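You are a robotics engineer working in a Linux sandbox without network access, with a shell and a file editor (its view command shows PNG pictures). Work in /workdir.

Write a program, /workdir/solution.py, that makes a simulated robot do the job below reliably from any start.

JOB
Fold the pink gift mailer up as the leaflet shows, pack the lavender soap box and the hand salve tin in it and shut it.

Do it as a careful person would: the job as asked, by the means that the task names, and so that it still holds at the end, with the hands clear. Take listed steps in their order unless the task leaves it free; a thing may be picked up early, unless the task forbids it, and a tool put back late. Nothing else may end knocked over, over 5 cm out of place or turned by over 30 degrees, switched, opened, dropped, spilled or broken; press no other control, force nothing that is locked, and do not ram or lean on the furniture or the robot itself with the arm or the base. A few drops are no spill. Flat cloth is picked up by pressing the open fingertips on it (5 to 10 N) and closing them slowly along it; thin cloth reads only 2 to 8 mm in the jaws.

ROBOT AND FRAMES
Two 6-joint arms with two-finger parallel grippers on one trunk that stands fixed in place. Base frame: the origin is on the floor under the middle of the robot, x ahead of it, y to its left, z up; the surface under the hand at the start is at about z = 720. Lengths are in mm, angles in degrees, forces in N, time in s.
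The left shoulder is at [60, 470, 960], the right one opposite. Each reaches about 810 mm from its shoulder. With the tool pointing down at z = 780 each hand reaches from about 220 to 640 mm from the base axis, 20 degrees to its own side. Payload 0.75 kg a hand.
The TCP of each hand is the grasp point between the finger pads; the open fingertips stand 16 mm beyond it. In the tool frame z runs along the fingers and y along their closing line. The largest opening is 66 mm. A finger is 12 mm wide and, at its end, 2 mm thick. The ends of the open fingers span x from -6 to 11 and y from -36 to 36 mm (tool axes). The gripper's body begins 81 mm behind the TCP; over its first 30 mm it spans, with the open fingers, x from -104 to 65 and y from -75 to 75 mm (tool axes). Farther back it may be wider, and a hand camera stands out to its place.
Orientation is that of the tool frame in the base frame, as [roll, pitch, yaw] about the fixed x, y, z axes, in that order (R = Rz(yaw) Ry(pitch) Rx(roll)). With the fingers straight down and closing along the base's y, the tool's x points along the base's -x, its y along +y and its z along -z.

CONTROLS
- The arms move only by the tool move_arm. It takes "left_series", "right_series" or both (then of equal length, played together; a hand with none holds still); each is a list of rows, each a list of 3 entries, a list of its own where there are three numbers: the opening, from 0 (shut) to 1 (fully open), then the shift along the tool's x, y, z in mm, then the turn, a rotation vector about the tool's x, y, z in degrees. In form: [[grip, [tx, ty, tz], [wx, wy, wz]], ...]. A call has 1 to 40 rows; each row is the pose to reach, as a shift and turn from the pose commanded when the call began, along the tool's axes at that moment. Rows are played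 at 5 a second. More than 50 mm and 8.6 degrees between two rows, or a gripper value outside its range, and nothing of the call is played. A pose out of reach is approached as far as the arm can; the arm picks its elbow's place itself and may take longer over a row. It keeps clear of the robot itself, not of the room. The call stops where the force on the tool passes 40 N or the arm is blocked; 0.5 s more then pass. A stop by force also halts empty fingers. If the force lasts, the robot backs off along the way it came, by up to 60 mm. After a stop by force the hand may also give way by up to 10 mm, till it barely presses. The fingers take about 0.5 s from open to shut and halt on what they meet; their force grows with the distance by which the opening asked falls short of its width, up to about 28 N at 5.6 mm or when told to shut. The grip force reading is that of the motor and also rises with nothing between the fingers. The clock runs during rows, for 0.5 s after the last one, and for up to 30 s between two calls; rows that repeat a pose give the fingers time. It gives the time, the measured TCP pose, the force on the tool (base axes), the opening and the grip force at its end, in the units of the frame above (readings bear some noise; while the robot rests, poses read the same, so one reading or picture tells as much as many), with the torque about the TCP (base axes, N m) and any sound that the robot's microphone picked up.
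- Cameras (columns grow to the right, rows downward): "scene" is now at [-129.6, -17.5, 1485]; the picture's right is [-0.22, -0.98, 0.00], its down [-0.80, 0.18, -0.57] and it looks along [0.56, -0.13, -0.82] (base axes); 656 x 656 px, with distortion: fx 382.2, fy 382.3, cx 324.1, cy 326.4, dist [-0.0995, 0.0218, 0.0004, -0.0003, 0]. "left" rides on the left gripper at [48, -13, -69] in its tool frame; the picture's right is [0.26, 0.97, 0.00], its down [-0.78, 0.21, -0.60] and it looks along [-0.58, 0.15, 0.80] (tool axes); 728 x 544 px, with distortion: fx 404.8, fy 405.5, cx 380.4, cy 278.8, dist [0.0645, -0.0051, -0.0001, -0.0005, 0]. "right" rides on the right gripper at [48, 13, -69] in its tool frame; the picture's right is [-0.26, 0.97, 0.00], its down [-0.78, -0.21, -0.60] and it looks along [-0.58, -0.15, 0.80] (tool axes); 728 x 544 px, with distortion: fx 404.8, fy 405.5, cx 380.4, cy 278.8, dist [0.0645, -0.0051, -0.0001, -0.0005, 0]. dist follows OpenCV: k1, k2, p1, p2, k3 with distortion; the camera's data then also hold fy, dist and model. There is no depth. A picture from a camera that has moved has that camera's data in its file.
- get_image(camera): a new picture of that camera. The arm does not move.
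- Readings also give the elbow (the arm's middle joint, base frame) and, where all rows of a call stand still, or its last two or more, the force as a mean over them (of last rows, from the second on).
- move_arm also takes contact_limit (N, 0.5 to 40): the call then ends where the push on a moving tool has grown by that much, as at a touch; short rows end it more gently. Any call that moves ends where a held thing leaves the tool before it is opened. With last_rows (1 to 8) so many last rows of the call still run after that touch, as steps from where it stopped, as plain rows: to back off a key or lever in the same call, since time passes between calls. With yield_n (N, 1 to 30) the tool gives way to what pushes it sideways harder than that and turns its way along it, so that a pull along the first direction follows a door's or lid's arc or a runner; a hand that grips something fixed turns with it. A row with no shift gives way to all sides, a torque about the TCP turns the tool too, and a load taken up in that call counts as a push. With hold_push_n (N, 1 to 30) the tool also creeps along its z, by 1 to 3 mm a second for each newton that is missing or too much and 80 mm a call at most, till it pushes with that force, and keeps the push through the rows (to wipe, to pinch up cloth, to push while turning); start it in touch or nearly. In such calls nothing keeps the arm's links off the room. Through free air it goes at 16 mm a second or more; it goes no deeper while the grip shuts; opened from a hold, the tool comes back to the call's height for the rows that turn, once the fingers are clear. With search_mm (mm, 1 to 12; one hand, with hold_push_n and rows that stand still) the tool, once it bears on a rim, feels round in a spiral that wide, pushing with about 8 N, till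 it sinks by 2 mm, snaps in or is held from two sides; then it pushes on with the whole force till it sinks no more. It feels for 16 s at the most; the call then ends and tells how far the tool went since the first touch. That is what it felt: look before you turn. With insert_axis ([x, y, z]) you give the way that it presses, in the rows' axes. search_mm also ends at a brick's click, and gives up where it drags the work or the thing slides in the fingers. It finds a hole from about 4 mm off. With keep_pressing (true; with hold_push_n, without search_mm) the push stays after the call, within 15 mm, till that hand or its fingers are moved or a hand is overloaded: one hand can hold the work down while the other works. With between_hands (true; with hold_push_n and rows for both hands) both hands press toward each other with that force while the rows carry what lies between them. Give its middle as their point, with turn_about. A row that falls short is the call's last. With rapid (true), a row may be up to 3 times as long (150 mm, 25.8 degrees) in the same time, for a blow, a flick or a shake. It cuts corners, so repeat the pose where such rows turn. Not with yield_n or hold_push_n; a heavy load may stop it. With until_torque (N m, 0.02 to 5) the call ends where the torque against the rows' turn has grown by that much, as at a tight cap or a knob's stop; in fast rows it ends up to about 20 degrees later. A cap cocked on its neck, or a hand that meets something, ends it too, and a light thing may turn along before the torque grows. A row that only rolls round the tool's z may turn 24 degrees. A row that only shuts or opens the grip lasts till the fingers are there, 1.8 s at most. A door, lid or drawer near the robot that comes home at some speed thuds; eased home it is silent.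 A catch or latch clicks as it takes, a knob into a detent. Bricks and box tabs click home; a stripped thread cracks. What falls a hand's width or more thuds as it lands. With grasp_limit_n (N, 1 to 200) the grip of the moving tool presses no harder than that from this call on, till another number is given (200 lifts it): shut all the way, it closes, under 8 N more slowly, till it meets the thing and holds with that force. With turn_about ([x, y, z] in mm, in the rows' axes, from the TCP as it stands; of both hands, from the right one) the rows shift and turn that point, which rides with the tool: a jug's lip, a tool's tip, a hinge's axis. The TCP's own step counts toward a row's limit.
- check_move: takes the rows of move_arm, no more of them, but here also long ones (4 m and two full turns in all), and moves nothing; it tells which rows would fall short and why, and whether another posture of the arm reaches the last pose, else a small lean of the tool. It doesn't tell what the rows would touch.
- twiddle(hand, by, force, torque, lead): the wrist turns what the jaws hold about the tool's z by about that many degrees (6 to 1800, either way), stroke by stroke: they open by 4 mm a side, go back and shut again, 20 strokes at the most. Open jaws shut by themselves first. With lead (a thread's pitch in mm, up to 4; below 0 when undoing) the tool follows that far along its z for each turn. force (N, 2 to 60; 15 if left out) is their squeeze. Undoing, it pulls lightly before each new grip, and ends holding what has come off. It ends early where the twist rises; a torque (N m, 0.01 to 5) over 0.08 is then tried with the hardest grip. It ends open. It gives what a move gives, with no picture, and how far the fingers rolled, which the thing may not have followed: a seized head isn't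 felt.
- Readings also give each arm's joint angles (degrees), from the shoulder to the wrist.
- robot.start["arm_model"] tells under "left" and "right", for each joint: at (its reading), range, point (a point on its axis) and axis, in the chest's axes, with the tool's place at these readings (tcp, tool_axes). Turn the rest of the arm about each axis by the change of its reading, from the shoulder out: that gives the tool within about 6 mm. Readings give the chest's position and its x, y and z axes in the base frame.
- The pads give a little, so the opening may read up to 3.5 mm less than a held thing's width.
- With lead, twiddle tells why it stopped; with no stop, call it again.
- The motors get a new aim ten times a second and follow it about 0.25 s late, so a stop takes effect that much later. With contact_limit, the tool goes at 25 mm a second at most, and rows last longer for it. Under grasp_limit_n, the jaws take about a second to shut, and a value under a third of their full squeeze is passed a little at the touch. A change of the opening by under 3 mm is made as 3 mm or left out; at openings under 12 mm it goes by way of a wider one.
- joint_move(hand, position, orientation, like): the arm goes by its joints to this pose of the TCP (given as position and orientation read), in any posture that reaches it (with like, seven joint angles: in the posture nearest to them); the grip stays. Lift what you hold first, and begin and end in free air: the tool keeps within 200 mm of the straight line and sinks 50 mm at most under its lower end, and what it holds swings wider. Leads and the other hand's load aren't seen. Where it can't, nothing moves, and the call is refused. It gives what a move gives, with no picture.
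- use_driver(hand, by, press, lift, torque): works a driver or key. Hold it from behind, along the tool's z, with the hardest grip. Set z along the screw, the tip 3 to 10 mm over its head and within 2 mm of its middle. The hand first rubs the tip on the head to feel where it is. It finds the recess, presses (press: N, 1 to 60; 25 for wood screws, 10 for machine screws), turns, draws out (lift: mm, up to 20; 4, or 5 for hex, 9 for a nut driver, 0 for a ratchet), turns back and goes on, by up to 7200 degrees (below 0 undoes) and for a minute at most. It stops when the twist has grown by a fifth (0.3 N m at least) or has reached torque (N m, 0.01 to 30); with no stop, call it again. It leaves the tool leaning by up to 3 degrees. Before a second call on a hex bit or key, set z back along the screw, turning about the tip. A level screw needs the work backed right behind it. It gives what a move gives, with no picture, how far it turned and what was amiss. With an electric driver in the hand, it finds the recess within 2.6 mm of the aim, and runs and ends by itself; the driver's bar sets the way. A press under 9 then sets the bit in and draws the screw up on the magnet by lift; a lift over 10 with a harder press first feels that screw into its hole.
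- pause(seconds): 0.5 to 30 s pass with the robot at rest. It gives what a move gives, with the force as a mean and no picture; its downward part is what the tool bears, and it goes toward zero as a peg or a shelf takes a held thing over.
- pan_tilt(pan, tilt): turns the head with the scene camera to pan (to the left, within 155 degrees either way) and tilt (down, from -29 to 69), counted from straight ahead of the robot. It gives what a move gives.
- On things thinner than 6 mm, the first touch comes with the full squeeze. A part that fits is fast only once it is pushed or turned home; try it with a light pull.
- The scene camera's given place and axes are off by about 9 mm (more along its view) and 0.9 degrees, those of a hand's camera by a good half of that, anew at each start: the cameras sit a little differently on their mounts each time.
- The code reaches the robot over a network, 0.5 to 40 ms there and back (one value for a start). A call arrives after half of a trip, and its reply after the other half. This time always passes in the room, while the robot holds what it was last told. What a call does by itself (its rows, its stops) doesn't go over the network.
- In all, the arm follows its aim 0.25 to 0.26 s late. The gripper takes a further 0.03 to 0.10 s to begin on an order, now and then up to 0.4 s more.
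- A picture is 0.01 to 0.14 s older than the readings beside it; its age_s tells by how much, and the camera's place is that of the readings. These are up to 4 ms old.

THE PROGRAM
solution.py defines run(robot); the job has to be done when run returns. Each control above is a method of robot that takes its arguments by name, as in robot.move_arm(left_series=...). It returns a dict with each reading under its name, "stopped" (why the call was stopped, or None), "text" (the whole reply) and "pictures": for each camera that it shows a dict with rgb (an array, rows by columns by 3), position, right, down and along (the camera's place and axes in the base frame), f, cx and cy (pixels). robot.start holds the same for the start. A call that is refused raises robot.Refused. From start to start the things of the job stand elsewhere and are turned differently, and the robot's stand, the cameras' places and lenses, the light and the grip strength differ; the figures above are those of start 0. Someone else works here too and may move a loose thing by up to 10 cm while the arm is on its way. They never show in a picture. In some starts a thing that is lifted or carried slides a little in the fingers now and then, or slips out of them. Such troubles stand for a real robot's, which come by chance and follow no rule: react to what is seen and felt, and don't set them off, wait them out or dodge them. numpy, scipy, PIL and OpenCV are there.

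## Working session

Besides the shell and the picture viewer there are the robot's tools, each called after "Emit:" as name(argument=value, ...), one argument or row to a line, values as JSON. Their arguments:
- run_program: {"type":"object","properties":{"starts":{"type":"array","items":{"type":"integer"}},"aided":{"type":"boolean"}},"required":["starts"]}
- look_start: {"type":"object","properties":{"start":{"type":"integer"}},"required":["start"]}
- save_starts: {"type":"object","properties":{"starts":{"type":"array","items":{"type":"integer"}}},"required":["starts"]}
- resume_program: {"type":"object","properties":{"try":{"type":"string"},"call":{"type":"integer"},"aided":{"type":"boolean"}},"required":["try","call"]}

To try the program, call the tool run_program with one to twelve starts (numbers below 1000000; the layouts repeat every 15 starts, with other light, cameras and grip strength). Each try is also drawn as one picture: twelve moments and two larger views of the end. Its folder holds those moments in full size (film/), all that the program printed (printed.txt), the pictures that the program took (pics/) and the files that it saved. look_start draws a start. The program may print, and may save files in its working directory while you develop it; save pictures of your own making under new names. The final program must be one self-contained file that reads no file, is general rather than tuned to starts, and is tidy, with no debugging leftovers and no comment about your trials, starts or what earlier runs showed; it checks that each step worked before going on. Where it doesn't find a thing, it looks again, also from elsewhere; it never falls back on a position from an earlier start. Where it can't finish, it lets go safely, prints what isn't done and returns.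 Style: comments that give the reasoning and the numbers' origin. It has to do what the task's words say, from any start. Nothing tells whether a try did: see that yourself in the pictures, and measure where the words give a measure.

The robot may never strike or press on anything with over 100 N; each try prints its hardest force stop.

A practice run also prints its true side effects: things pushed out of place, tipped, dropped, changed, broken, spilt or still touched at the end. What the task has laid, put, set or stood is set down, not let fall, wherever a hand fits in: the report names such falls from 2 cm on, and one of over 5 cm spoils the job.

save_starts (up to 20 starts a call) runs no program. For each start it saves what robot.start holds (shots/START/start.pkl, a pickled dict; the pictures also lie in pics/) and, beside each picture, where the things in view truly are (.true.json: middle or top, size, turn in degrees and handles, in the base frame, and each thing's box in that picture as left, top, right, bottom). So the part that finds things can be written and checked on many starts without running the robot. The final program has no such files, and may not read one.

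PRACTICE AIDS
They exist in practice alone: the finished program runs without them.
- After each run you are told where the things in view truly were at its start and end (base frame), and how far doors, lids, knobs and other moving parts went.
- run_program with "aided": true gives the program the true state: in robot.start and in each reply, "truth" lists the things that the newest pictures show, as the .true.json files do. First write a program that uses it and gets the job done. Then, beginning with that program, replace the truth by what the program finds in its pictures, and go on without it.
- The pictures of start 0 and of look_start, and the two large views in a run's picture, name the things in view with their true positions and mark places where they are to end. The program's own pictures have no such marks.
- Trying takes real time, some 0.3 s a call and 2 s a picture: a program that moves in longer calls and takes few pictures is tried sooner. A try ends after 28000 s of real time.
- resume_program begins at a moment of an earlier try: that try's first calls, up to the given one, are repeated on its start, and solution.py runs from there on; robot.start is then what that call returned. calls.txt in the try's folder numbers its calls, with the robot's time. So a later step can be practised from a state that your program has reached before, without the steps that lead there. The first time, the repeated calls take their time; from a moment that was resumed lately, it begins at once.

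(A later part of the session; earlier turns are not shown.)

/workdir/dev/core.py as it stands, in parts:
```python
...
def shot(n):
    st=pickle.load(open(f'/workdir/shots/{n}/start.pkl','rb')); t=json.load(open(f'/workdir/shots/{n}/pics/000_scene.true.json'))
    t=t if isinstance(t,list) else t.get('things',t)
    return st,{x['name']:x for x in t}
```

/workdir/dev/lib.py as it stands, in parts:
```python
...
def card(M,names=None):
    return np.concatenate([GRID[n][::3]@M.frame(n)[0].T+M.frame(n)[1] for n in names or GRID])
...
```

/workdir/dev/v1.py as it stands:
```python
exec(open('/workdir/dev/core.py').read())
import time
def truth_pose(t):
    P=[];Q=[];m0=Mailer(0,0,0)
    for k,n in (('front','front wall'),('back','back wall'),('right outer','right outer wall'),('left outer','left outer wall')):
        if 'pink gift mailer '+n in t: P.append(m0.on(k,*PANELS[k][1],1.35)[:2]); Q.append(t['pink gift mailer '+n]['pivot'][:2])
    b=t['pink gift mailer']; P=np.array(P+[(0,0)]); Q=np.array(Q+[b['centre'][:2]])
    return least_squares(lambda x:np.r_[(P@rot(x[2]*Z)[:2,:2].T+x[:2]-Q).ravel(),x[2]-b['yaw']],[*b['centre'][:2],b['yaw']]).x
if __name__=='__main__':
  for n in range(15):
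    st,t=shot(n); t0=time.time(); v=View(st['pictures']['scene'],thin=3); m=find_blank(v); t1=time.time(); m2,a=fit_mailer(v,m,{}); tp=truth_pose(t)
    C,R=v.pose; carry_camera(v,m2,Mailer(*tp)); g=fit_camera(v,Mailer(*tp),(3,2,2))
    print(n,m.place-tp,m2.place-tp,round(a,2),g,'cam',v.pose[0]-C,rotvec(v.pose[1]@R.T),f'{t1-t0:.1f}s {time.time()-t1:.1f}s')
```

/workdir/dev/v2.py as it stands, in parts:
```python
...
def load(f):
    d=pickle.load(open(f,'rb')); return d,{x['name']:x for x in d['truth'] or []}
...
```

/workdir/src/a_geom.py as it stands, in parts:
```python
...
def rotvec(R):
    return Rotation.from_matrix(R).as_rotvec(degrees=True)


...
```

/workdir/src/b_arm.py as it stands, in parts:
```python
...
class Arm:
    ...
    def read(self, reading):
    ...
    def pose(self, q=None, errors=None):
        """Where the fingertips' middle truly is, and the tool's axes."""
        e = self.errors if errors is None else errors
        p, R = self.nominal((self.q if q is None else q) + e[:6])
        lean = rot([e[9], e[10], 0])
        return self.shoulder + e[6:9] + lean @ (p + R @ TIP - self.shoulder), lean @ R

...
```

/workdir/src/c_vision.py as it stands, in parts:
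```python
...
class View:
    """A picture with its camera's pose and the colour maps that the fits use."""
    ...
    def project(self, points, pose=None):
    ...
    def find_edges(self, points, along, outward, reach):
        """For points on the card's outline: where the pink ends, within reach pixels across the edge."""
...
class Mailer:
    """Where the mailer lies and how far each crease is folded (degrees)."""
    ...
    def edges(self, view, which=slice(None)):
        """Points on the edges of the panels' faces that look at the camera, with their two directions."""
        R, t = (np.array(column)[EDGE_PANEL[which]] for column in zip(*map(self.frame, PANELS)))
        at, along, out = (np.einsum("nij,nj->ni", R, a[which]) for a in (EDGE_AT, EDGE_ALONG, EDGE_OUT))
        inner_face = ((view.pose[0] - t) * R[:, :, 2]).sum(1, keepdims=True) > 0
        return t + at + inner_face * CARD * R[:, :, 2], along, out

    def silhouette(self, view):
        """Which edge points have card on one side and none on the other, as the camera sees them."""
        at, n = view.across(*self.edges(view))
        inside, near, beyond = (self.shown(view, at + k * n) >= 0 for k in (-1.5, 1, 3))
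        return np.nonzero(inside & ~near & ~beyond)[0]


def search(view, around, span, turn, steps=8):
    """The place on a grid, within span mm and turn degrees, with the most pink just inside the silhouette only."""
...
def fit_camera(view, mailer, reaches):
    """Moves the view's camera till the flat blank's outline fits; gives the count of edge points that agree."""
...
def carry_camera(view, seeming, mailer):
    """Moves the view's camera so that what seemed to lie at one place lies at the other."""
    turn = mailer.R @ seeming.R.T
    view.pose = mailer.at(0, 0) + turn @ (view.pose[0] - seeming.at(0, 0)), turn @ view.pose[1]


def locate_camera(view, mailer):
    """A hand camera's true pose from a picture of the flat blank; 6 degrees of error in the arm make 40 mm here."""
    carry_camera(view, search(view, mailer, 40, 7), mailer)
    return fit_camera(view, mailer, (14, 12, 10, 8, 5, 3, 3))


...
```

```bash
cd /workdir && cat dev/e40.py dev/dry.py dev/geo.py; cat runs/066_start0/printed.txt | cut -c1-260 | head -80
```

```text
def run(robot):
    j=begin(robot); names='cal back front rears lears right left soap tin rwing lwing shut'.split()
    try:
        for k,(name,*step) in enumerate(steps_of(j)):
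            if k<getattr(j,'done',0): continue
            if RESUME and getattr(j,'fails',0) and not hasattr(j,'resumed'): j.resumed=1; j.fails=0; j.withdraw()
            t=attempt(j,*step)
            if t: print('GAVE UP',name,t); return
            j.done=k+1; T(j,'DONE '+name); mark(j,names[k])
            if names[k]==UNTIL: return
        j.go_home(*j.arms)
    except Stop as e: print('STOP',e)
"""Kinematic dry run of solution.py (resume builds only): checks reach and row limits."""
import runpy,pickle,os,sys,numpy as np
from scipy.spatial.transform import Rotation
g=runpy.run_path('/workdir/solution.py'); os.makedirs('/tmp/dry',exist_ok=True); os.chdir('/tmp/dry')
G=g['run'].__globals__; G['DRY']=True
for k in ('BAND','BAND_LOADED','SAG','GIVE'): G[k]=G[k]*0
g=G
st=pickle.load(open('/workdir/shots/12/start.pkl','rb'))
class Fake:
    class Refused(Exception): pass
    def __init__(s):
        n,_,arms=pickle.loads(g['RESUME']); s.arms={}; s.t=0; s.hold=0
        for d in arms:
            a=g['Arm'].__new__(g['Arm']); a.bearing=np.zeros(3); a.__dict__.update(d); s.arms[a.name]=a
        s.start=s.reply()
    def reply(s):
        r=dict(stopped=None,text='time',pictures=st['pictures'],time=s.t,truth=[])
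        for n,a in s.arms.items():
            p,R=a.nominal(a.q); r[n+'_position']=p; r[n+'_orientation']=Rotation.from_matrix(R).as_euler('xyz',degrees=True)
            r[n+'_joint angles']=np.insert(a.q,2,0); r[n+'_gripper_width']=round(max(66*a.grip,s.hold),1); r[n+'_wrist_force']=[0,0,0]; r[n+'_finger_force']=0; r[n+'_wrist_torque']=[0,0,0]
        return r
    def move_arm(s,**kw):
        s.hold={8:50,200:0}.get(kw.get('grasp_limit_n'),s.hold)
        for n,a in s.arms.items():
            if n+'_series' not in kw: continue
            p0,R0=a.command; last=(p0,R0); worst=tight=None
            for grip,t,w in kw[n+'_series']:
                p,R=p0+R0@np.array(t),R0@g['rot'](w)
                assert g['rows_for'](last,(p,R),50,8.6)==1,'row too long'
                q=a.solve(p,R,a.q); last=(p,R)
                if np.abs(q-a.q).max()>25: print('  DRY big joint step',n,(q-a.q).round(),q.round())
                a.way=np.clip(a.way+(q-a.q)/.125,-1,1); a.q=q+g['SAG']*a.torques(q,np.zeros(3))[0]; a.grip=grip
                tip,A=a.pose()
                if not g['clear_of_deck'](tip,A): print('  DRY deck',n,tip.round())
                low=(tip+(g['BODY']-g['TIP'])@A.T)[:,2].min()
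                B=tip+(g['BODY']-g['TIP'])@A.T; B=B[(B[:,1]<-262)&(B[:,0]>265)&(B[:,0]<475)]
                if len(B) and B[:,2].min()<752 and (worst is None or B[:,2].min()<worst[2]): worst=B[B[:,2].argmin()].round()
                mg=np.minimum(q-g['RANGE'][:,0],g['RANGE'][:,1]-q)
                if mg.min()<6 and (tight is None or mg.min()<tight[0]): tight=mg.min().round(1),q.round()
                if low<724: print('  DRY body low',n,tip.round(),low.round())
            where=lambda:[f'{x.name}:{x.lineno}' for x in __import__('traceback').extract_stack() if 'solution' in x.filename and x.name not in('send','play','go','call','both','run')]
            if worst is not None: print('  DRY tray',n,worst,where())
            if tight is not None: print('  DRY tight',n,*tight,where())
            a.command=last; k=len(kw[n+'_series'])
        s.t+=.5+.2*k
        return s.reply()
    def get_image(s,camera): return s.reply()
    def pause(s,seconds): return s.reply()
    def pan_tilt(s,**kw): return s.reply()
    def joint_move(s,hand,position,orientation,like=None):
        a=s.arms[hand]; a.command=(np.array(position),Rotation.from_euler('xyz',orientation,degrees=True).as_matrix()); a.q=a.solve(*a.command,a.q if like is None else np.delete(like,2)); return s.reply()
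if '-q' in sys.argv: g['run'].__globals__['T']=lambda *a,**k:None
f=Fake()
P=G['Packer']; G['check']=lambda *a:None; P.update=lambda j,*a:j.mailer.folds; P.scene=lambda j:None; P.look=lambda j,a:j
gifts={'purple':(G['vec'](*eval(os.environ.get('SOAP','311,-372')),723),float(os.environ.get('YAW',-88))),'green':(G['vec'](*eval(os.environ.get('TIN','404,-375')),723),0)}
G['find_gift']=lambda v,g:gifts[g.colour]; G['likeliest']=lambda v,ms:ms[-1]; _put=P.put_in
def put(j,g,h): j.right.width=50; _put(j,g,h); gifts[g.colour]=(j.mailer.at(g.slot,-5,3),0)
P.put_in=put; _b=G['begin']
def b(r):
    j=_b(r); j.done=getattr(j,'done',1)
    if 'AT' in os.environ: j.mailer=j.mailer.moved(eval(os.environ['AT']))
    return j
G['begin']=b; _sw=P.swing
def sw(j,arm,*a,**k):
    rows=_sw(j,arm,*a,**k); o=j.other(arm); bad=set()
    for tip,R,grip,_ in rows: bad|=set(G['clash'](j.mailer,tip,R,66*grip,8,(*o.pose(),o.width)))
    if bad: print('  DRY swing',arm.name,sorted(bad)[:6],[f'{x.name}:{x.lineno}' for x in __import__('traceback').extract_stack() if 'solution' in x.filename and x.name not in('reach','attempt','run')])
    return rows
P.swing=sw
try: g['run'](f)
except G['Failed'] as e:
    import traceback; print('FAILED',e,[(x.name,x.lineno) for x in traceback.extract_tb(e.__traceback__)][1:-2]); tb=e.__traceback__
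    while tb.tb_next: tb=tb.tb_next
    l=tb.tb_frame.f_locals
    if 'near' in l and 'tip' in l: a=l.get('arm',l['self']); print('near',l['near'],'solve',a.solve(l['tip']-l['R']@G['TIP'],l['R'],l['near'] if l['near'] is not None else 1))
    sys.exit()
if 1: print('dry ok, time',round(f.t))
from scipy.spatial import ConvexHull
def _box(x,y,z): return np.array([(a,b,c) for a in x for b in y for c in z],float)
def pieces(width):
    """convex pieces of the gripper, tool frame relative to TIP"""
    out={}
    for s in (1,-1):
        h=width/2
        out['f+' if s>0 else 'f-']=np.array([(x,s*(h+y),z) for x,y,z in [(-3,0,16),(9,0,16),(-3,2,16),(9,2,16),(-27,4,-50),(30,4,-50),(-27,30,-50),(30,30,-50),(-27,4,-78),(30,4,-78),(-27,36,-78),(30,36,-78)]],float)
    out['rail']=_box((-37,32),(-75,75),(-78,-102)); out['d405']=np.array([(x,y,z) for y in(-30,30) for x,z in((-118,-120),(-95,-94),(-65,-115),(-75,-140),(-20,-125),(-20,-140))],float)
    out['cube']=_box((40,66),(-25,25),(-74,-97)); out['wrist']=_box((-30,35),(-35,35),(-102,-215))
    return {k:v-TIP for k,v in out.items()}
_H={}
def hulls(width):
    k=round(width)
    if k not in _H: _H[k]={n:(P,ConvexHull(P).equations,ConvexHull(P).simplices) for n,P in pieces(k).items()}
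    return _H[k]
def _grid(o):
    o=np.float32(o); P=[(u,v) for u in np.arange(o[:,0].min(),o[:,0].max(),4) for v in np.arange(o[:,1].min(),o[:,1].max(),4) if cv2.pointPolygonTest(o,(float(u),float(v)),False)>=0]
    P+=[a+(b-a)*t for a,b in zip(o,np.roll(o,-1,0)) for t in np.arange(0,1,2/np.linalg.norm(b-a))]
    return np.column_stack([np.array(P),np.full(len(P),CARD/2)])
GRID={n:_grid(p[3]) for n,p in PANELS.items()}
def clash(m,tip,R,width,margin=0,other=None):
    out=[]
    for n,G in GRID.items():
        A,t=m.frame(n); P=(G@A.T+t-tip)@R
        for k,(V,E,_) in hulls(width).items():
            d=(P@E[:,:3].T+E[:,3]).max(1).min()-CARD/2
            if d<margin: out.append(f'{k}/{n}:{d:.0f}')
    for k,(V,E,_) in hulls(width).items():
        W=V@R.T+tip
        if W[:,2].min()-TABLE<margin: out.append(f'{k}/table:{W[:,2].min()-TABLE:.0f}')
        if other:
            S=np.concatenate([W+(np.roll(W,i,0)-W)*t for i in range(1,len(W)//2+1) for t in(0,.25,.5,.75)])
            for k2,(V2,E2,_) in hulls(other[2]).items():
                d=(((S-other[0])@other[1])@E2[:,:3].T+E2[:,3]).max(1).min()
                if d<20: out.append(f'{k}/OTHER {k2}:{d:.0f}')
    return out
def draw(m,hands,eye=(0.5,-1,0.6),size=420,scale=1.05):
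    e=m.R@unit(eye); r=unit(np.cross(Z,e)); u=np.cross(e,r); c=m.at(0,0,70); im=np.full((size,size,3),235,np.uint8); zb=np.full((size,size),-1e9); yy,xx=np.mgrid[:size,:size]
    def poly(P,col,edge):
        Q=np.column_stack([size/2+scale*(P-c)@r,size/2-scale*(P-c)@u,(P-c)@e]); n=np.cross(Q[1]-Q[0],Q[-1]-Q[0])
        if abs(n[2])<1e-6: return
        k=np.zeros((size,size),np.uint8); cv2.fillPoly(k,[np.int32(Q[:,:2].round())],1)
        if edge: cv2.polylines(k,[np.int32(Q[:,:2].round())],True,2)
        z=np.clip(Q[0,2]-(n[0]*(xx-Q[0,0])+n[1]*(yy-Q[0,1]))/n[2],Q[:,2].min(),Q[:,2].max()); ok=(k>0)&(z>zb-.5); zb[ok]=z[ok]
        sh=.55+.45*abs(unit(np.cross(P[1]-P[0],P[-1]-P[0]))@unit([.3,.5,1])); im[ok]=np.array(col)*sh; im[ok&(k==2)]=(60,40,90)
    for n,p in PANELS.items(): poly(np.array([m.on(n,*q,CARD/2) for q in p[3]]),(200,170,255),True)
    for (tip,R,w),col in zip(hands,((200,140,90),(110,170,110))):
        for V,E,S in hulls(w).values():
            for s in S: poly(V[s]@R.T+tip,col,False)
    return im
RETRY 33 the right camera saw too little of the mailer [('calibrate', 817), ('check', 57)]
[33] failed: | off [0. 0.] 0.0
MARK fail1 call 33 t 48.8
calibrated 10 [0.1 0.3 0.4 0.4 0.2 0.2 0.3 0.3 0.7 0.5] [ 1.  -0.4 -0.5 -1.4 -2.3  0.7 -0.7 -1.3 -0.2  0.3  0.5  4.5 -3.7 -8.9  0.1 -0.3 -0. ] [ 0.2  0.4 -0.6 -3.2  1.2 -4.4  0.7  1.3  0.  -0.1  0.1 -2.9 -4.6  7.6  0.  -0.2 -0.1]
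[67] DONE finding the mailer: | off [ 1.8 -8. ] 0.4
MARK cal call 67 t 95.4
   see [ 315.9  -10.  -114.1] 0.99 {'back': 0} err [ 7.9 -1.7 -0.4]
   see [301.2  16.8 -90.8] 1.00 {'back': 0} err [ 8.5 -1.6 -0.3]
   press left h 0.6 slant -0.0 F [-0.8  1.6 22.9]
   see [300.8  16.8 -91.1] 0.98 {'back': 0} err [ 8.8 -1.6 -0.3]
[81] nipped: rbe=1 | off [-1.3 -8.6] 0.5 | r miss [ 1 0 -1] F [-1 2 12] w 66 f+/back:-1 f-/right back ear:1 f-/table:0
[82] tilted: rbe=38 | off [-1.3 -8.6] 0.5 | r miss [ 1 -0 -2] F [ 5 -3 14] w 61 f+/back:-1 f-/right back ear:0
   see [300.9  16.5 -90.9] 0.96 {'back': 0} err [ 8.7 -1.6 -0.4]
   see [354.8   9.3 -93.5] 0.95 {'back': 0} err [ 8.4 -2.4 -0.5]
MARK moved call 92 t 157.3
   press left h 1.3 slant 5.7 F [-1.1  2.3 15.3]
   see [355.6   8.6 -93.5] 0.94 {'back': 0} err [ 8.8 -2.4 -0.4]
[99] under: rbe=27 | off [-1.9 -8.9] 0.4 | r miss [-6 -2 2] F [ 0 2 -2] w 33
RETRY 99 the right hand cannot reach [437. -96. 739.] [('raise_back', 1023), ('take_flat_ear', 999), ('go', 302), ('play', 281), ('aims', 202)]
[99] failed: | off [-1.9 -8.9] 0.4
MARK fail2 call 99 t 171.6
   see [350.5  16.9 -93.3] 0.96 {'back': 0} err [ 8.5 -2.2 -0.5]
   see [296.3  17.1 -90.3] 0.95 {'back': 0} err [ 8.7 -1.6 -0.3]
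   press left h 0.7 slant 0.1 F [-1.  -0.5 21.7]
   see [296.6  17.2 -90.4] 0.93 {'back': 0} err [ 8.8 -1.4 -0.5]
[121] nipped: rbe=19 | off [-1.4 -8.9] 0.4 | r miss [-1 -3 -1] F [-3 0 11] w 63 f+/back:-1 f-/table:-0
[122] tilted: rbe=56 | off [-1.4 -8.9] 0.4 | r miss [-0 -4 -3] F [ 5 -3 13] w 54 f+/back:-0 f-/right back ear:1
   see [296.4  16.7 -90.3] 0.92 {'back': 0} err [ 8.7 -1.8 -0.4]
   see [355.6  10.3 -94.2] 0.93 {'back': 0} err [ 8.6 -2.1 -0.2]
MARK moved call 132 t 245.7
   press left h 1.2 slant 5.7 F [-2.2  0.7 16.6]
   see [355.7  10.3 -94.2] 0.93 {'back': 1} err [ 8.7 -2.1 -0.4]
[139] under: rbe=30 | off [-1.4 -8.8] 0.4 | r miss [-8 -5 2] F [ 1 -0 -2] w 33
RETRY 139 the right hand cannot reach [436. -95. 739.] [('raise_back', 1023), ('take_flat_ear', 999), ('go', 302), ('play', 281), ('aims', 202)]
[139] failed: | off [-1.4 -8.8] 0.4
MARK fail3 call 139 t 260.2
   see [351.6  13.3 -94. ] 0.93 {'back': 0} err [ 8.3 -1.8 -0.4]
   see [295.9  18.2 -90.7] 0.92 {'back': 0} err [ 8.9 -1.2 -0.5]
   press left h 1.1 slant 0.0 F [-0.2 -2.5 18.1]
   see [296.5  17.5 -90.6] 0.90 {'back': 0} err [ 8.7 -1.5 -0.5]
[161] nipped: rbe=35 | off [-1.4 -8.8] 0.6 | r miss [-2 -5 -1] F [-3 1 10] w 50 f+/back:-1 f-/table:0
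[162] tilted: rbe=87 | off [-1.4 -9.5] 0.4 | r miss [ -5 -7 -10] F [ 2 -1 5] w 27 f+/back:-1 f+/right back ear:-2 f-/right back ear:1
RETRY 164 the fingers slid over the card's edge [('raise_back', 1023), ('take_flat_ear', 982), ('nip', 965), ('check', 57)]
[164] failed: rbe=56 | off [ -0.9 -11.3] -0.5
MARK fail4 call 164 t 317.1
STOP the fingers slid over the card's edge
```

```bash
cd /workdir && ls runs/066_start0 | head -80 | tr '\n' ' '; cat dev/core.py dev/v2.py dev/mont.py; head -40 runs/066_start0/calls.txt | cut -c1-120
```

```text
calls.txt film film.png p005_scene.pkl p005_scene.png p007_left.pkl p007_left.png p009_left.pkl p009_left.png p011_left.pkl p011_left.png p013_left.pkl p013_left.png p015_left.pkl p015_left.png p017_left.pkl p017_left.png p020_right.pkl p020_right.png p022_right.pkl p022_right.png p024_right.pkl p024_right.png p026_right.pkl p026_right.png p028_right.pkl p028_right.png p030_right.pkl p030_right.png p032_right.pkl p032_right.png p037_scene.pkl p037_scene.png p039_left.pkl p039_left.png p041_left.pkl p041_left.png p043_left.pkl p043_left.png p045_left.pkl p045_left.png p047_left.pkl p047_left.png p049_left.pkl p049_left.png p052_right.pkl p052_right.png p054_right.pkl p054_right.png p056_right.pkl p056_right.png p058_right.pkl p058_right.png p060_right.pkl p060_right.png p062_right.pkl p062_right.png p064_right.pkl p064_right.png p067_scene.pkl p067_scene.png p068_scene.pkl p068_scene.png p073_scene.pkl p073_scene.png p077_scene.pkl p077_scene.png p087_scene.pkl p087_scene.png p092_scene.pkl p092_scene.png p096_scene.pkl p096_scene.png p108_scene.pkl p108_scene.png p113_scene.pkl p113_scene.png p117_scene.pkl p117_scene.png p127_scene.pkl """the sources without the harness, for offline tests"""
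import glob,pickle,json,numpy as np
exec(''.join(open(f).read() for f in sorted(glob.glob('/workdir/src/[a-y]_*.py'))))
np.set_printoptions(precision=2,suppress=True,linewidth=220)
def shot(n):
    st=pickle.load(open(f'/workdir/shots/{n}/start.pkl','rb')); t=json.load(open(f'/workdir/shots/{n}/pics/000_scene.true.json'))
    t=t if isinstance(t,list) else t.get('things',t)
    return st,{x['name']:x for x in t}
__name__='x'
exec(open('/workdir/dev/v1.py').read())
import sys
def mine(k): return k.replace('pink gift mailer ','').replace(' wall top',' top').replace(' wall','').replace(' flap','').replace('lid wing','wing')
def load(f):
    d=pickle.load(open(f,'rb')); return d,{x['name']:x for x in d['truth'] or []}
def campose(f):
    d,t=load(f); v=View(d['pic'],thin=3); m,_=fit_mailer(v,find_blank(v),{}); T=Mailer(*truth_pose(t)); carry_camera(v,m,T); print('cal',fit_camera(v,T,(3,2,2))); return v.pose
def tm(d,t): return Mailer(*truth_pose(t),d['mailer'][3]|{mine(k):x['now'] for k,x in t.items() if 'now' in x and 'mailer' in k})
def overlay(v,m,k=3,box=None):
    P=v.project(m.edges(v)[0]); c=v.project(m.at(0,0,60)).astype(int); x0,y0=c[0]-110,c[1]-90
    im=cv2.resize(v.rgb[y0:y0+170,x0:x0+220],None,fx=k,fy=k,interpolation=cv2.INTER_CUBIC); hid=cv2.resize(v.hidden[y0:y0+170,x0:x0+220],None,fx=k,fy=k,interpolation=0); im[hid>0]=im[hid>0]//2+np.uint8([0,0,70])
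    for p in P[m.silhouette(v)]: cv2.circle(im,tuple(np.int32((p-(x0,y0)+.5)*k)),1,(0,255,0),-1)
    return im[...,::-1]
if 'seq' in sys.argv:
  rng=np.random.default_rng(0); ims=[]
  for cal,runs in ((sorted(glob.glob('runs/062*/p*scene.pkl'))[0],['064']),(sorted(glob.glob('runs/020*/p*scene.pkl'))[0],['036','037','038','051','052','053','055','059','061'])):
    pose=campose(cal)
    for f in sorted(sum((glob.glob(f'runs/{r}*/p*scene.pkl') for r in runs),[])):
        d,t=load(f)
        if 'pink gift mailer' not in t: continue
        T=tm(d,t); v=View(d['pic'],pose,3); t0=time.time()
        free={k:(6. if abs(a)>20 and k in('back','front','tuck','left wing','right wing','lid') or 'ear' in k and abs(a)>5 else 2.) for k,a in T.folds.items()}
        g=Mailer(*(T.place+rng.uniform(-1,1,3)*(10,10,3)),{k:a+rng.uniform(-.7,.7)*free[k] for k,a in T.folds.items()})
        m,a=fit_mailer(v,search(v,g,15,5,5),free)
        print(f[5:8],f[-13:-10],m.place-T.place,round(a,2),{k:round(m.folds[k]-T.folds[k]) for k in T.folds if abs(m.folds[k]-T.folds[k])>2.5},f'{time.time()-t0:.1f}s')
        if a<.8: ims.append(overlay(v,m,2))
  ims=ims[:12]; ims+=[ims[0]*0]*(-len(ims)%4); cv2.imwrite('pics/m.png',np.vstack([np.hstack(ims[i:i+4]) for i in range(0,len(ims),4)]))
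import sys
from PIL import Image, ImageDraw
def mont(files,cols=2,scale=1.0,out='/workdir/pics/m.png',rot=False,crop=None):
    ims=[Image.open(f).convert('RGB') for f in files]
    if crop: ims=[i.crop(crop) for i in ims]
    ims=[i.rotate(180) if rot else i for i in ims]
    ims=[i.resize((int(i.width*scale),int(i.height*scale)),Image.LANCZOS) for i in ims]
    w=max(i.width for i in ims);h=max(i.height for i in ims)
    W=Image.new('RGB',(cols*w,((len(ims)+cols-1)//cols)*h))
    for k,(i,f) in enumerate(zip(ims,files)):
        ImageDraw.Draw(i).text((3,3),f.split('/')[-1],fill=(255,255,0)); W.paste(i,((k%cols)*w,(k//cols)*h))
    W.save(out)
if __name__=='__main__':
    a=sys.argv[1:]; rot='-r' in a; a=[x for x in a if x!='-r']
    mont(a[2:],int(a[0]),float(a[1]),rot=rot)
1 0.8 s joint_move
2 1.5 s joint_move
3 4.4 s move_arm
4 5.4 s pan_tilt
5 5.4 s get_image
6 9.9 s move_arm
7 9.9 s get_image
8 11.6 s move_arm
9 11.6 s get_image
10 15.3 s move_arm
11 15.3 s get_image
12 19.0 s move_arm
13 19.0 s get_image
14 21.2 s move_arm
15 21.2 s get_image
16 23.7 s move_arm
17 23.7 s get_image
18 26.2 s move_arm
19 28.1 s move_arm
20 28.1 s get_image
21 31.0 s move_arm
22 31.0 s get_image
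23 34.3 s move_arm
24 34.3 s get_image
25 38.0 s move_arm
26 38.0 s get_image
27 41.2 s move_arm
28 41.2 s get_image
29 43.6 s move_arm
30 43.6 s get_image
31 46.1 s move_arm
32 46.1 s get_image
33 48.8 s move_arm
34 49.5 s move_arm
35 50.2 s move_arm
36 51.2 s pan_tilt
37 51.2 s get_image
38 55.5 s move_arm
39 55.5 s get_image
40 57.2 s move_arm
```

```bash
cd /workdir && python3 dev/mont.py 5 0.45 runs/066_start0/p0{07,09,11,13,15,17,20,22,24,26,28,30,32}_*.png && cat > dev/v5.py <<'E'
exec(open('/workdir/dev/core.py').read())
import sys,time
for f in sorted(glob.glob(f'/workdir/runs/{sys.argv[1]}*/p0[0-6]*_[lr]*.pkl')):
    d=pickle.load(open(f,'rb')); m=Mailer(*d['mailer']); v=View(d['pic'],d['pose']); t0=time.time()
    s=search(v,m,40,7); carry_camera(v,s,m); 
    pts,al,o=m.edges(v,m.silhouette(v)); n=fit_camera(v,m,(14,12,10,8,5,3,3)); seen,found,edge,nn=v.find_edges(pts,al,o,3)
    miss=((v.project(pts)-edge)*nn).sum(1)
    print(f[-14:],s.place-m.place,n,seen.sum(),found.sum(),(found&(abs(miss)<.7)).sum(),(found&(abs(miss)<1.2)).sum(),v.pose[0]-d['pose'][0],rotvec(v.pose[1]@d['pose'][1].T),f'{time.time()-t0:.1f}')
E
python3 dev/v5.py 066
```

```text
/p007_left.pkl [-10.   5.   0.] 179 207 192 179 189 [-12.19  -7.09   7.82] [-0.68 -2.75  0.8 ] 0.1
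/p009_left.pkl [-10.    -5.     1.75] 147 220 174 152 168 [-10.98  -2.71   6.21] [ 1.12 -2.31  0.71] 0.1
/p011_left.pkl [-15.   -35.     5.25] 221 300 233 221 232 [-9.59  5.3   1.99] [ 1.21 -1.95  0.36] 0.1
/p013_left.pkl [ 5.   40.    1.75] 154 194 156 154 156 [-11.45  -0.83   8.17] [-1.84 -1.77 -0.65] 0.1
/p015_left.pkl [-20.  25.   7.] 0 229 137 123 133 [-13.06  -3.87   7.71] [-2.25 -1.9  -0.5 ] 0.1
/p017_left.pkl [-30.    35.     5.25] 167 235 180 167 172 [-16.4   -8.56   7.78] [-2.17 -2.28 -0.06] 0.1
p020_right.pkl [10.  -5.  -3.5] 0 154 90 69 87 [ -5.98  -6.9  -14.5 ] [-0.92 -2.63  6.53] 0.2
p022_right.pkl [-20.    15.    -1.75] 0 177 80 66 76 [-17.23  -8.69 -16.67] [-1.76 -2.18  4.84] 0.1
p024_right.pkl [ 10. -25.   0.] 0 191 122 97 115 [-14.61  -1.47 -15.27] [-0.28 -3.61  6.65] 0.1
p026_right.pkl [30. 10. -7.] 202 230 208 201 205 [ -1.97   5.32 -10.71] [ 0.35 -2.39  6.75] 0.1
p028_right.pkl [ 0.  40.  -3.5] 159 198 177 159 173 [ 2.36 12.26 -4.51] [-2.87 -2.21  7.31] 0.1
p030_right.pkl [ 0. 30. -7.] 0 199 132 123 130 [ 5.49  0.84 -7.75] [-2.06 -1.55  6.15] 0.1
p032_right.pkl [-5. 10. -7.] 190 227 200 190 200 [  4.08  -6.65 -10.31] [-2.04 -1.9   6.42] 0.1
/p039_left.pkl [-10.   5.   0.] 166 193 179 166 177 [-11.98  -7.28   7.89] [-0.62 -2.67  0.71] 0.1
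/p041_left.pkl [-5.  0.  0.] 172 229 186 171 178 [-10.55  -2.99   6.13] [ 1.08 -2.26  0.65] 0.2
/p043_left.pkl [ -5.  -30.    3.5] 223 298 235 223 233 [-9.51  5.37  2.22] [ 1.17 -1.91  0.38] 0.1
/p045_left.pkl [ 5.   40.    1.75] 155 193 157 155 157 [-11.39  -0.9    7.92] [-1.82 -1.78 -0.67] 0.1
/p047_left.pkl [ 5. 30.  0.] 159 227 169 159 164 [-14.21  -4.44   7.77] [-2.16 -2.01 -0.38] 0.1
/p049_left.pkl [-35.    20.     1.75] 174 239 183 174 178 [-16.18  -8.75   8.1 ] [-2.14 -2.25 -0.04] 0.1
p052_right.pkl [10. 15. -7.] 0 157 116 87 110 [ -6.38  -7.57 -14.84] [-0.91 -2.73  6.53] 0.1
p054_right.pkl [-20.  20.   0.] 0 177 70 57 69 [-17.51  -9.09 -14.57] [-1.64 -2.41  4.68] 0.1
p056_right.pkl [15.  0. -7.] 115 179 139 120 134 [-14.86  -1.59 -15.41] [-0.29 -3.73  6.62] 0.1
p058_right.pkl [10. 35.  0.] 0 327 138 66 83 [ 26.39 -68.16  -9.2 ] [2.18 0.4  5.27] 0.2
p060_right.pkl [ 0.   40.   -5.25] 158 198 177 162 173 [ 2.2  12.08 -4.67] [-2.89 -2.2   7.3 ] 0.1
p062_right.pkl [ 0. 30. -7.] 125 198 132 123 132 [ 5.93  1.39 -7.49] [-2.13 -1.56  6.25] 0.1
p064_right.pkl [-5. 10. -7.] 188 225 201 188 200 [  3.59  -7.19 -10.26] [-1.95 -1.99  6.38] 0.1
```

View /workdir/pics/m.png

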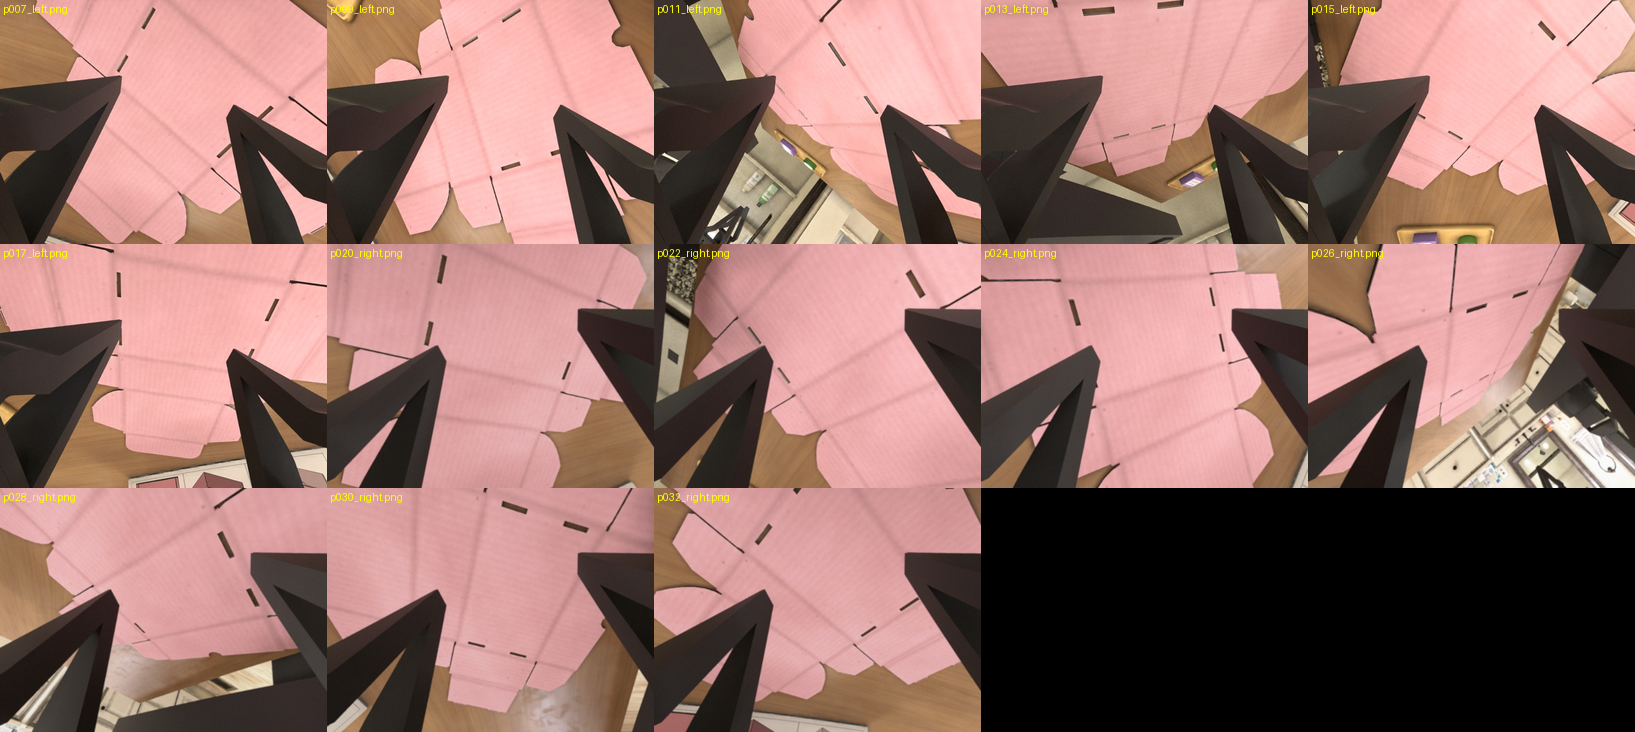

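```bash
cd /workdir && cat > dev/v6.py <<'E'
exec(open('/workdir/dev/core.py').read())
import sys,time
ims=[]
for f in sys.argv[1:]:
    d=pickle.load(open(f,'rb')); m=Mailer(*d['mailer']); v=View(d['pic'],d['pose'])
    locate_camera(v,m); pts,al,o=m.edges(v,m.silhouette(v)); seen,found,edge,nn=v.find_edges(pts,al,o,3); P=v.project(pts); miss=((P-edge)*nn).sum(1)
    im=v.rgb.copy(); im[v.hidden>0]=im[v.hidden>0]//2+np.uint8([0,0,70]); im[(v.pink==0)&(v.hidden==0)]//=2
    for p,s,fo,mi in zip(P,seen,found,miss):
        if s: cv2.circle(im,tuple(np.int32(p+.5)),2,(0,255,0) if fo and abs(mi)<.7 else (255,255,0) if fo else (255,0,0),-1)
    ims.append(im[...,::-1]); sm=cv2.GaussianBlur(v.rgb.astype(np.float32),(0,0),.8); r,g,b=np.moveaxis(sm,-1,0); sh=(r+b-2*g)/(r+g+b+30); print(np.percentile(sh,[2,5,10,25,50,75,90]).round(3).tolist())
ims+=[ims[0]*0]*(-len(ims)%2); cv2.imwrite('pics/m.png',np.vstack([np.hstack(ims[i:i+2]) for i in range(0,len(ims),2)]))
E
python3 dev/v6.py runs/066_start0/p0{20,22,30,15}_*.pkl
```

```text
[-0.006, 0.006, 0.014, 0.034, 0.102, 0.109, 0.112]
[-0.026, -0.016, 0.003, 0.049, 0.101, 0.109, 0.114]
[-0.005, 0.002, 0.013, 0.032, 0.1, 0.107, 0.111]
[-0.029, -0.016, -0.003, 0.013, 0.061, 0.087, 0.107]
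```

View /workdir/pics/m.png

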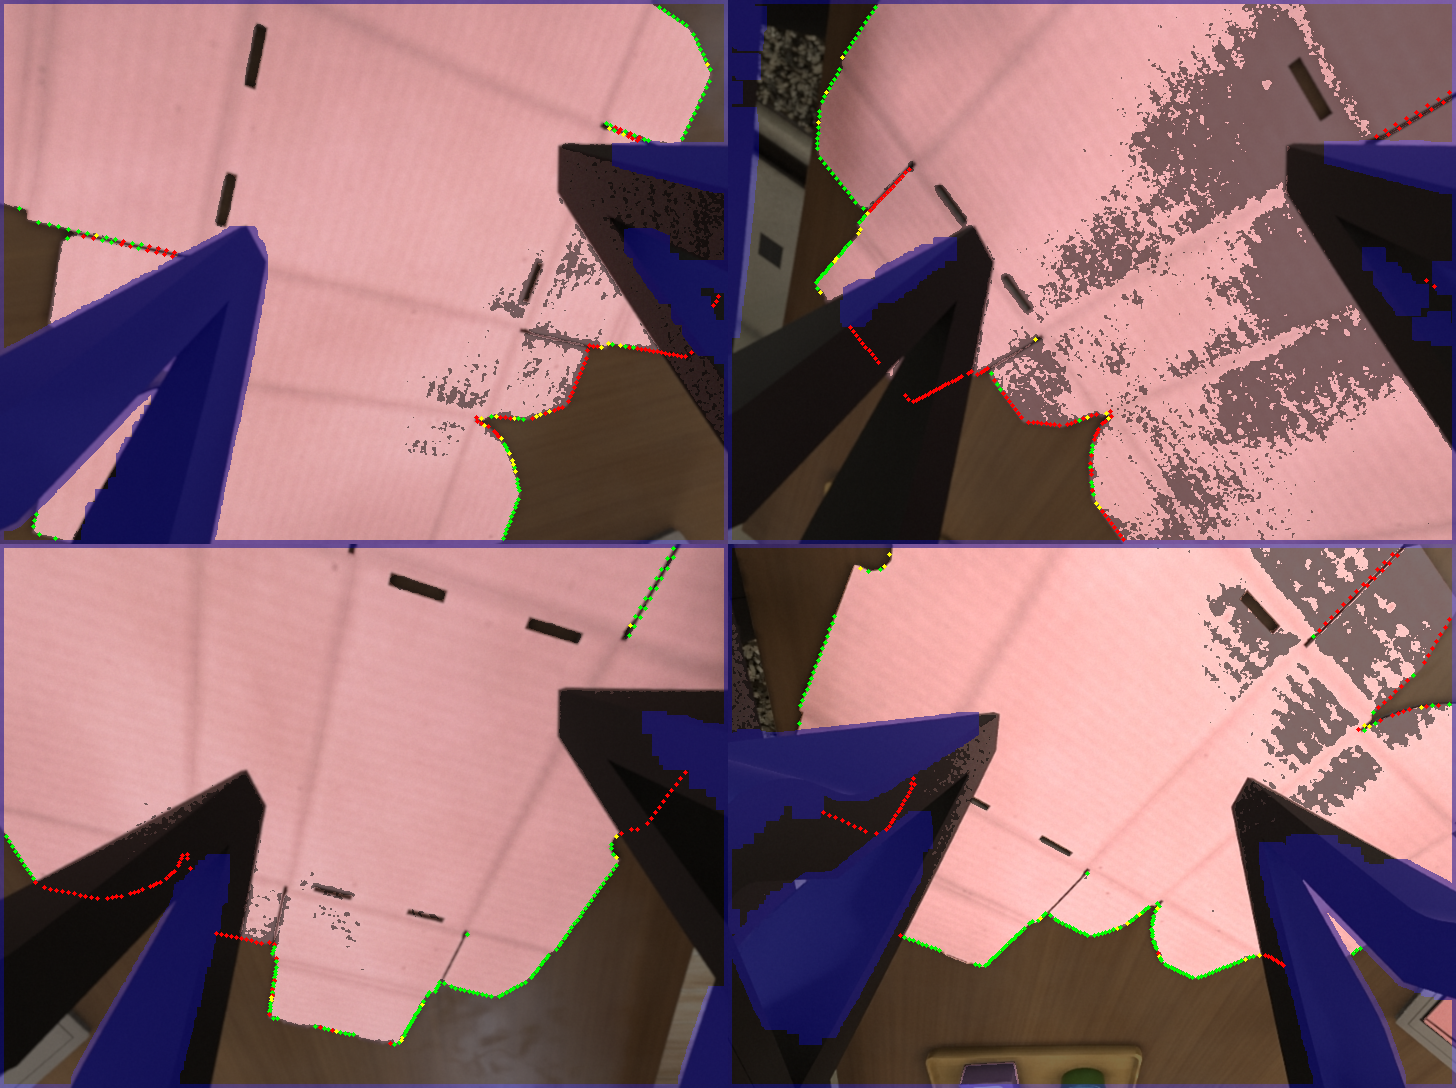

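```bash
cd /workdir && ls runs/*/p0*_[lr]*.pkl | cut -d/ -f2 | uniq -c | tr '\n' ' '; cat > dev/v7.py <<'E'
exec(open('/workdir/dev/core.py').read())
def stats(pic,tag):
    sm=cv2.GaussianBlur(np.asarray(pic['rgb']).astype(np.float32),(0,0),.8); r,g,b=np.moveaxis(sm[::2,::2],-1,0); sh=(r+b-2*g)/(r+g+b+30); top=np.percentile(r,99)
    lit=r>.33*top; wood=lit&(b<.62*r); card=lit&(b>.66*r)&(r>.75*top)&(r-g>25)
    P=lambda a,q:np.percentile(a,q).round(3).tolist() if len(a) else None
    print(tag,int(top),'lit10',P(sh[lit],[10]),'wood',P(sh[wood],[5,50,95]),'card',P(sh[card],[1,10,50]),'fing r/top',P(r[-60:,:40].ravel()/top,[50,95]))
for n in range(15):
    st,t=shot(n); stats(st['pictures']['left'],f'{n} L'); 
for n in range(15):
    st,t=shot(n); stats(st['pictures']['scene'],f'{n} S')
E
python3 dev/v7.py; python3 dev/mont.py 5 0.4 shots/{0..14}/pics/000_left.png
```

```text
     16 005_start12      47 007_start12      47 007_start5      12 008_start12      12 011_start12      13 011_start5      12 012_start12       3 014_start12       2 015_start12       2 017_start12       6 018_start12       6 019_start12      13 020_start5       2 025_start5      12 062_start2      26 066_start0 0 L 254 lit10 [-0.002] wood [0.005, 0.014, 0.141] card [-0.013, 0.062, 0.086] fing r/top [0.199, 0.242]
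1 L 226 lit10 [0.01] wood [0.011, 0.02, 0.032] card [0.097, 0.111, 0.117] fing r/top [0.098, 0.617]
2 L 193 lit10 [-0.001] wood [0.004, 0.015, 0.025] card [0.097, 0.108, 0.113] fing r/top [0.055, 0.083]
3 L 222 lit10 [0.009] wood [0.024, 0.031, 0.152] card [0.105, 0.122, 0.126] fing r/top [0.63, 0.808]
4 L 207 lit10 [0.011] wood [0.021, 0.031, 0.041] card [0.059, 0.121, 0.127] fing r/top [0.709, 0.947]
5 L 235 lit10 [0.001] wood [0.015, 0.023, 0.145] card [0.018, 0.113, 0.118] fing r/top [0.19, 0.877]
6 L 246 lit10 [-0.01] wood [0.006, 0.013, 0.141] card [0.091, 0.106, 0.11] fing r/top [0.078, 0.793]
7 L 254 lit10 [-0.002] wood [0.009, 0.019, 0.144] card [-0.005, 0.093, 0.105] fing r/top [0.113, 0.829]
8 L 201 lit10 [-0.011] wood [-0.007, 0.001, 0.009] card [0.09, 0.101, 0.105] fing r/top [0.088, 0.678]
9 L 230 lit10 [0.002] wood [0.005, 0.016, 0.145] card [0.09, 0.108, 0.112] fing r/top [0.181, 0.697]
10 L 231 lit10 [-0.014] wood [-0.006, 0.002, 0.121] card [0.04, 0.093, 0.098] fing r/top [0.162, 0.669]
11 L 213 lit10 [0.007] wood [0.005, 0.028, 0.044] card [0.003, 0.008, 0.013] fing r/top [0.224, 0.678]
12 L 254 lit10 [0.014] wood [0.013, 0.023, 0.144] card [0.099, 0.115, 0.12] fing r/top [0.182, 0.663]
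13 L 225 lit10 [0.003] wood [0.009, 0.018, 0.149] card [0.094, 0.108, 0.112] fing r/top [0.098, 0.469]
14 L 241 lit10 [0.002] wood [0.013, 0.023, 0.132] card [0.0, 0.115, 0.12] fing r/top [0.072, 0.193]
0 S 253 lit10 [-0.032] wood [-0.012, 0.006, 0.033] card [-0.021, -0.015, 0.063] fing r/top [0.231, 0.351]
1 S 234 lit10 [-0.033] wood [-0.006, 0.011, 0.042] card [-0.009, -0.005, 0.002] fing r/top [0.407, 0.978]
2 S 192 lit10 [-0.039] wood [-0.015, 0.009, 0.028] card [0.008, 0.1, 0.109] fing r/top [0.305, 0.338]
3 S 226 lit10 [-0.026] wood [-0.006, 0.021, 0.033] card [-0.009, -0.006, 0.115] fing r/top [0.173, 0.239]
4 S 234 lit10 [-0.019] wood [0.003, 0.026, 0.044] card [0.003, 0.006, 0.112] fing r/top [0.362, 0.418]
5 S 253 lit10 [-0.03] wood [-0.011, 0.013, 0.034] card [-0.009, -0.005, 0.043] fing r/top [0.275, 0.316]
6 S 246 lit10 [-0.043] wood [-0.016, 0.004, 0.025] card [-0.015, -0.012, 0.077] fing r/top [0.198, 0.318]
7 S 234 lit10 [-0.043] wood [-0.028, 0.004, 0.017] card [-0.026, -0.021, 0.004] fing r/top [0.251, 0.291]
8 S 233 lit10 [-0.031] wood [-0.009, 0.011, 0.03] card [-0.006, -0.002, 0.105] fing r/top [0.232, 0.318]
9 S 227 lit10 [-0.037] wood [-0.018, 0.006, 0.037] card [-0.016, -0.011, 0.101] fing r/top [0.191, 0.333]
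10 S 253 lit10 [-0.034] wood [-0.018, 0.005, 0.035] card [-0.016, -0.012, 0.091] fing r/top [0.386, 1.005]
11 S 237 lit10 [-0.027] wood [-0.002, 0.021, 0.052] card [-0.012, -0.008, 0.102] fing r/top [0.246, 0.297]
12 S 252 lit10 [-0.034] wood [-0.023, 0.014, 0.045] card [-0.019, -0.016, -0.003] fing r/top [0.174, 0.363]
13 S 254 lit10 [-0.016] wood [0.008, 0.031, 0.058] card [0.002, 0.01, 0.015] fing r/top [0.394, 0.919]
14 S 254 lit10 [-0.035] wood [-0.013, 0.013, 0.032] card [-0.034, -0.008, 0.107] fing r/top [0.255, 0.299]
```

View /workdir/pics/m.png

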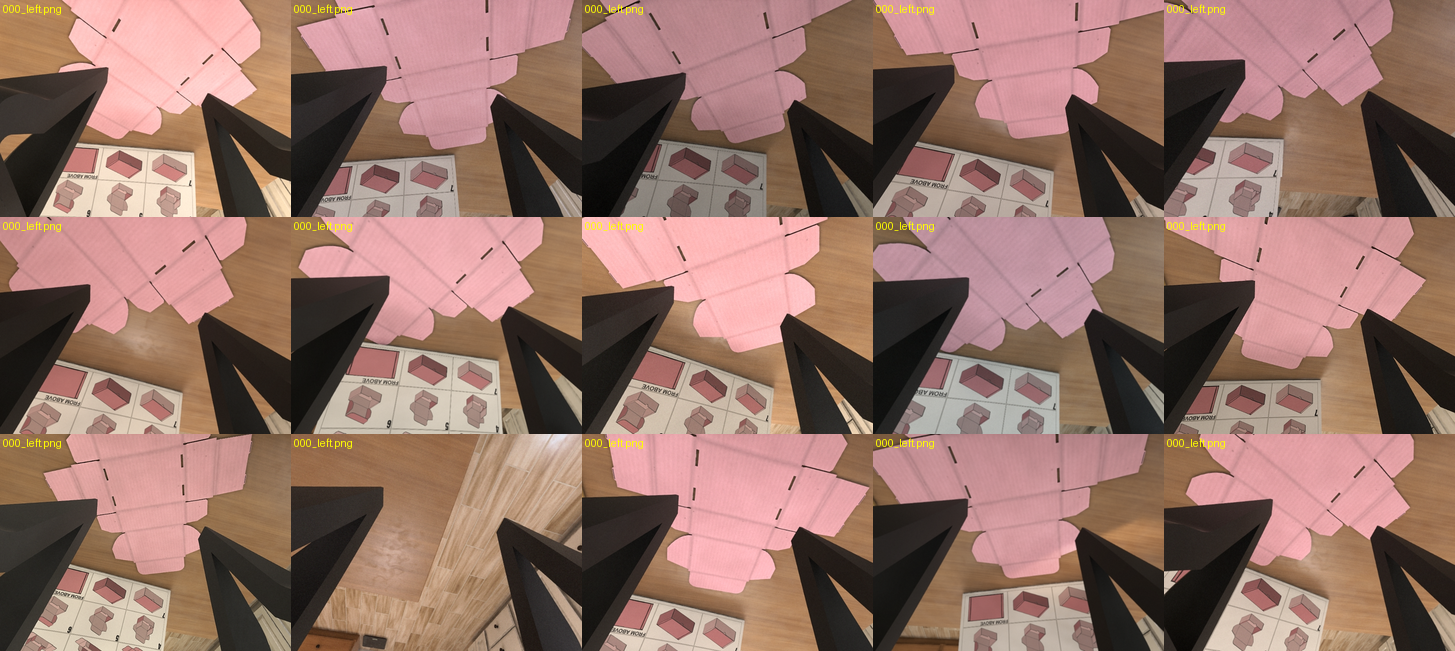

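```bash
cd /workdir && cat > dev/v7.py <<'E'
exec(open('/workdir/dev/core.py').read())
import os
def ch(pic):
    sm=cv2.GaussianBlur(np.asarray(pic['rgb']).astype(np.float32),(0,0),.8); r,g,b=np.moveaxis(sm,-1,0); return r,g,b,(r+b-2*g)/(r+g+b+30)
P=lambda a,q:np.percentile(a,q).round(2).tolist() if len(a) else None
def box(n,cam,name):
    t=json.load(open(f'/workdir/shots/{n}/pics/000_{cam}.true.json')); t=t if isinstance(t,list) else t.get('things',t)
    for x in t:
        if name in x['name']:
            k=[v for kk,v in x.items() if 'box' in kk or 'picture' in kk]; return np.int32(k[0])
for n in range(15):
    st,t=shot(n); s=f'{n}'
    for cam in('scene','left','right'):
        r,g,b,sh=ch(st['pictures'][cam]); card=(sh>.08)&(r>90)
        s+=f' | {cam[0]} card {P((b/r)[card],[50,98]) if card.sum()>8000 else None}'
        B=box(n,cam,'soap')
        if B is not None:
            sl=np.s_[B[1]:B[3],B[0]:B[2]]; k=(sh[sl]>.06)&(b[sl]>.8*r[sl]); s+=f' soap {P((b/r)[sl][k],[10,50])} sh {P(sh[sl][k],[50])}'
    print(s)
E
python3 dev/v7.py
```

```text
Traceback (most recent call last):
  File "/workdir/dev/v7.py", line 16, in <module>
    B=box(n,cam,'soap')
  File "/workdir/dev/v7.py", line 10, in box
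    k=[v for kk,v in x.items() if 'box' in kk or 'picture' in kk]; return np.int32(k[0])
                                                                                   ~^^^
IndexError: list index out of range
```

```bash
cd /workdir && python3 -c "
import json;t=json.load(open('shots/0/pics/000_scene.true.json'));t=t if isinstance(t,list) else t.get('things',t)
print([x for x in t if 'soap' in x['name']])"
```

```text
[{'name': 'lavender soap box', 'centre': [301.0, -417.0, 733.0], 'size': [75.0, 50.0, 19.0], 'yaw': -76.0, 'tilt': 0, 'foot_top_z': [724.0, 743.0], 'box': [429, 319, 467, 349]}]
```

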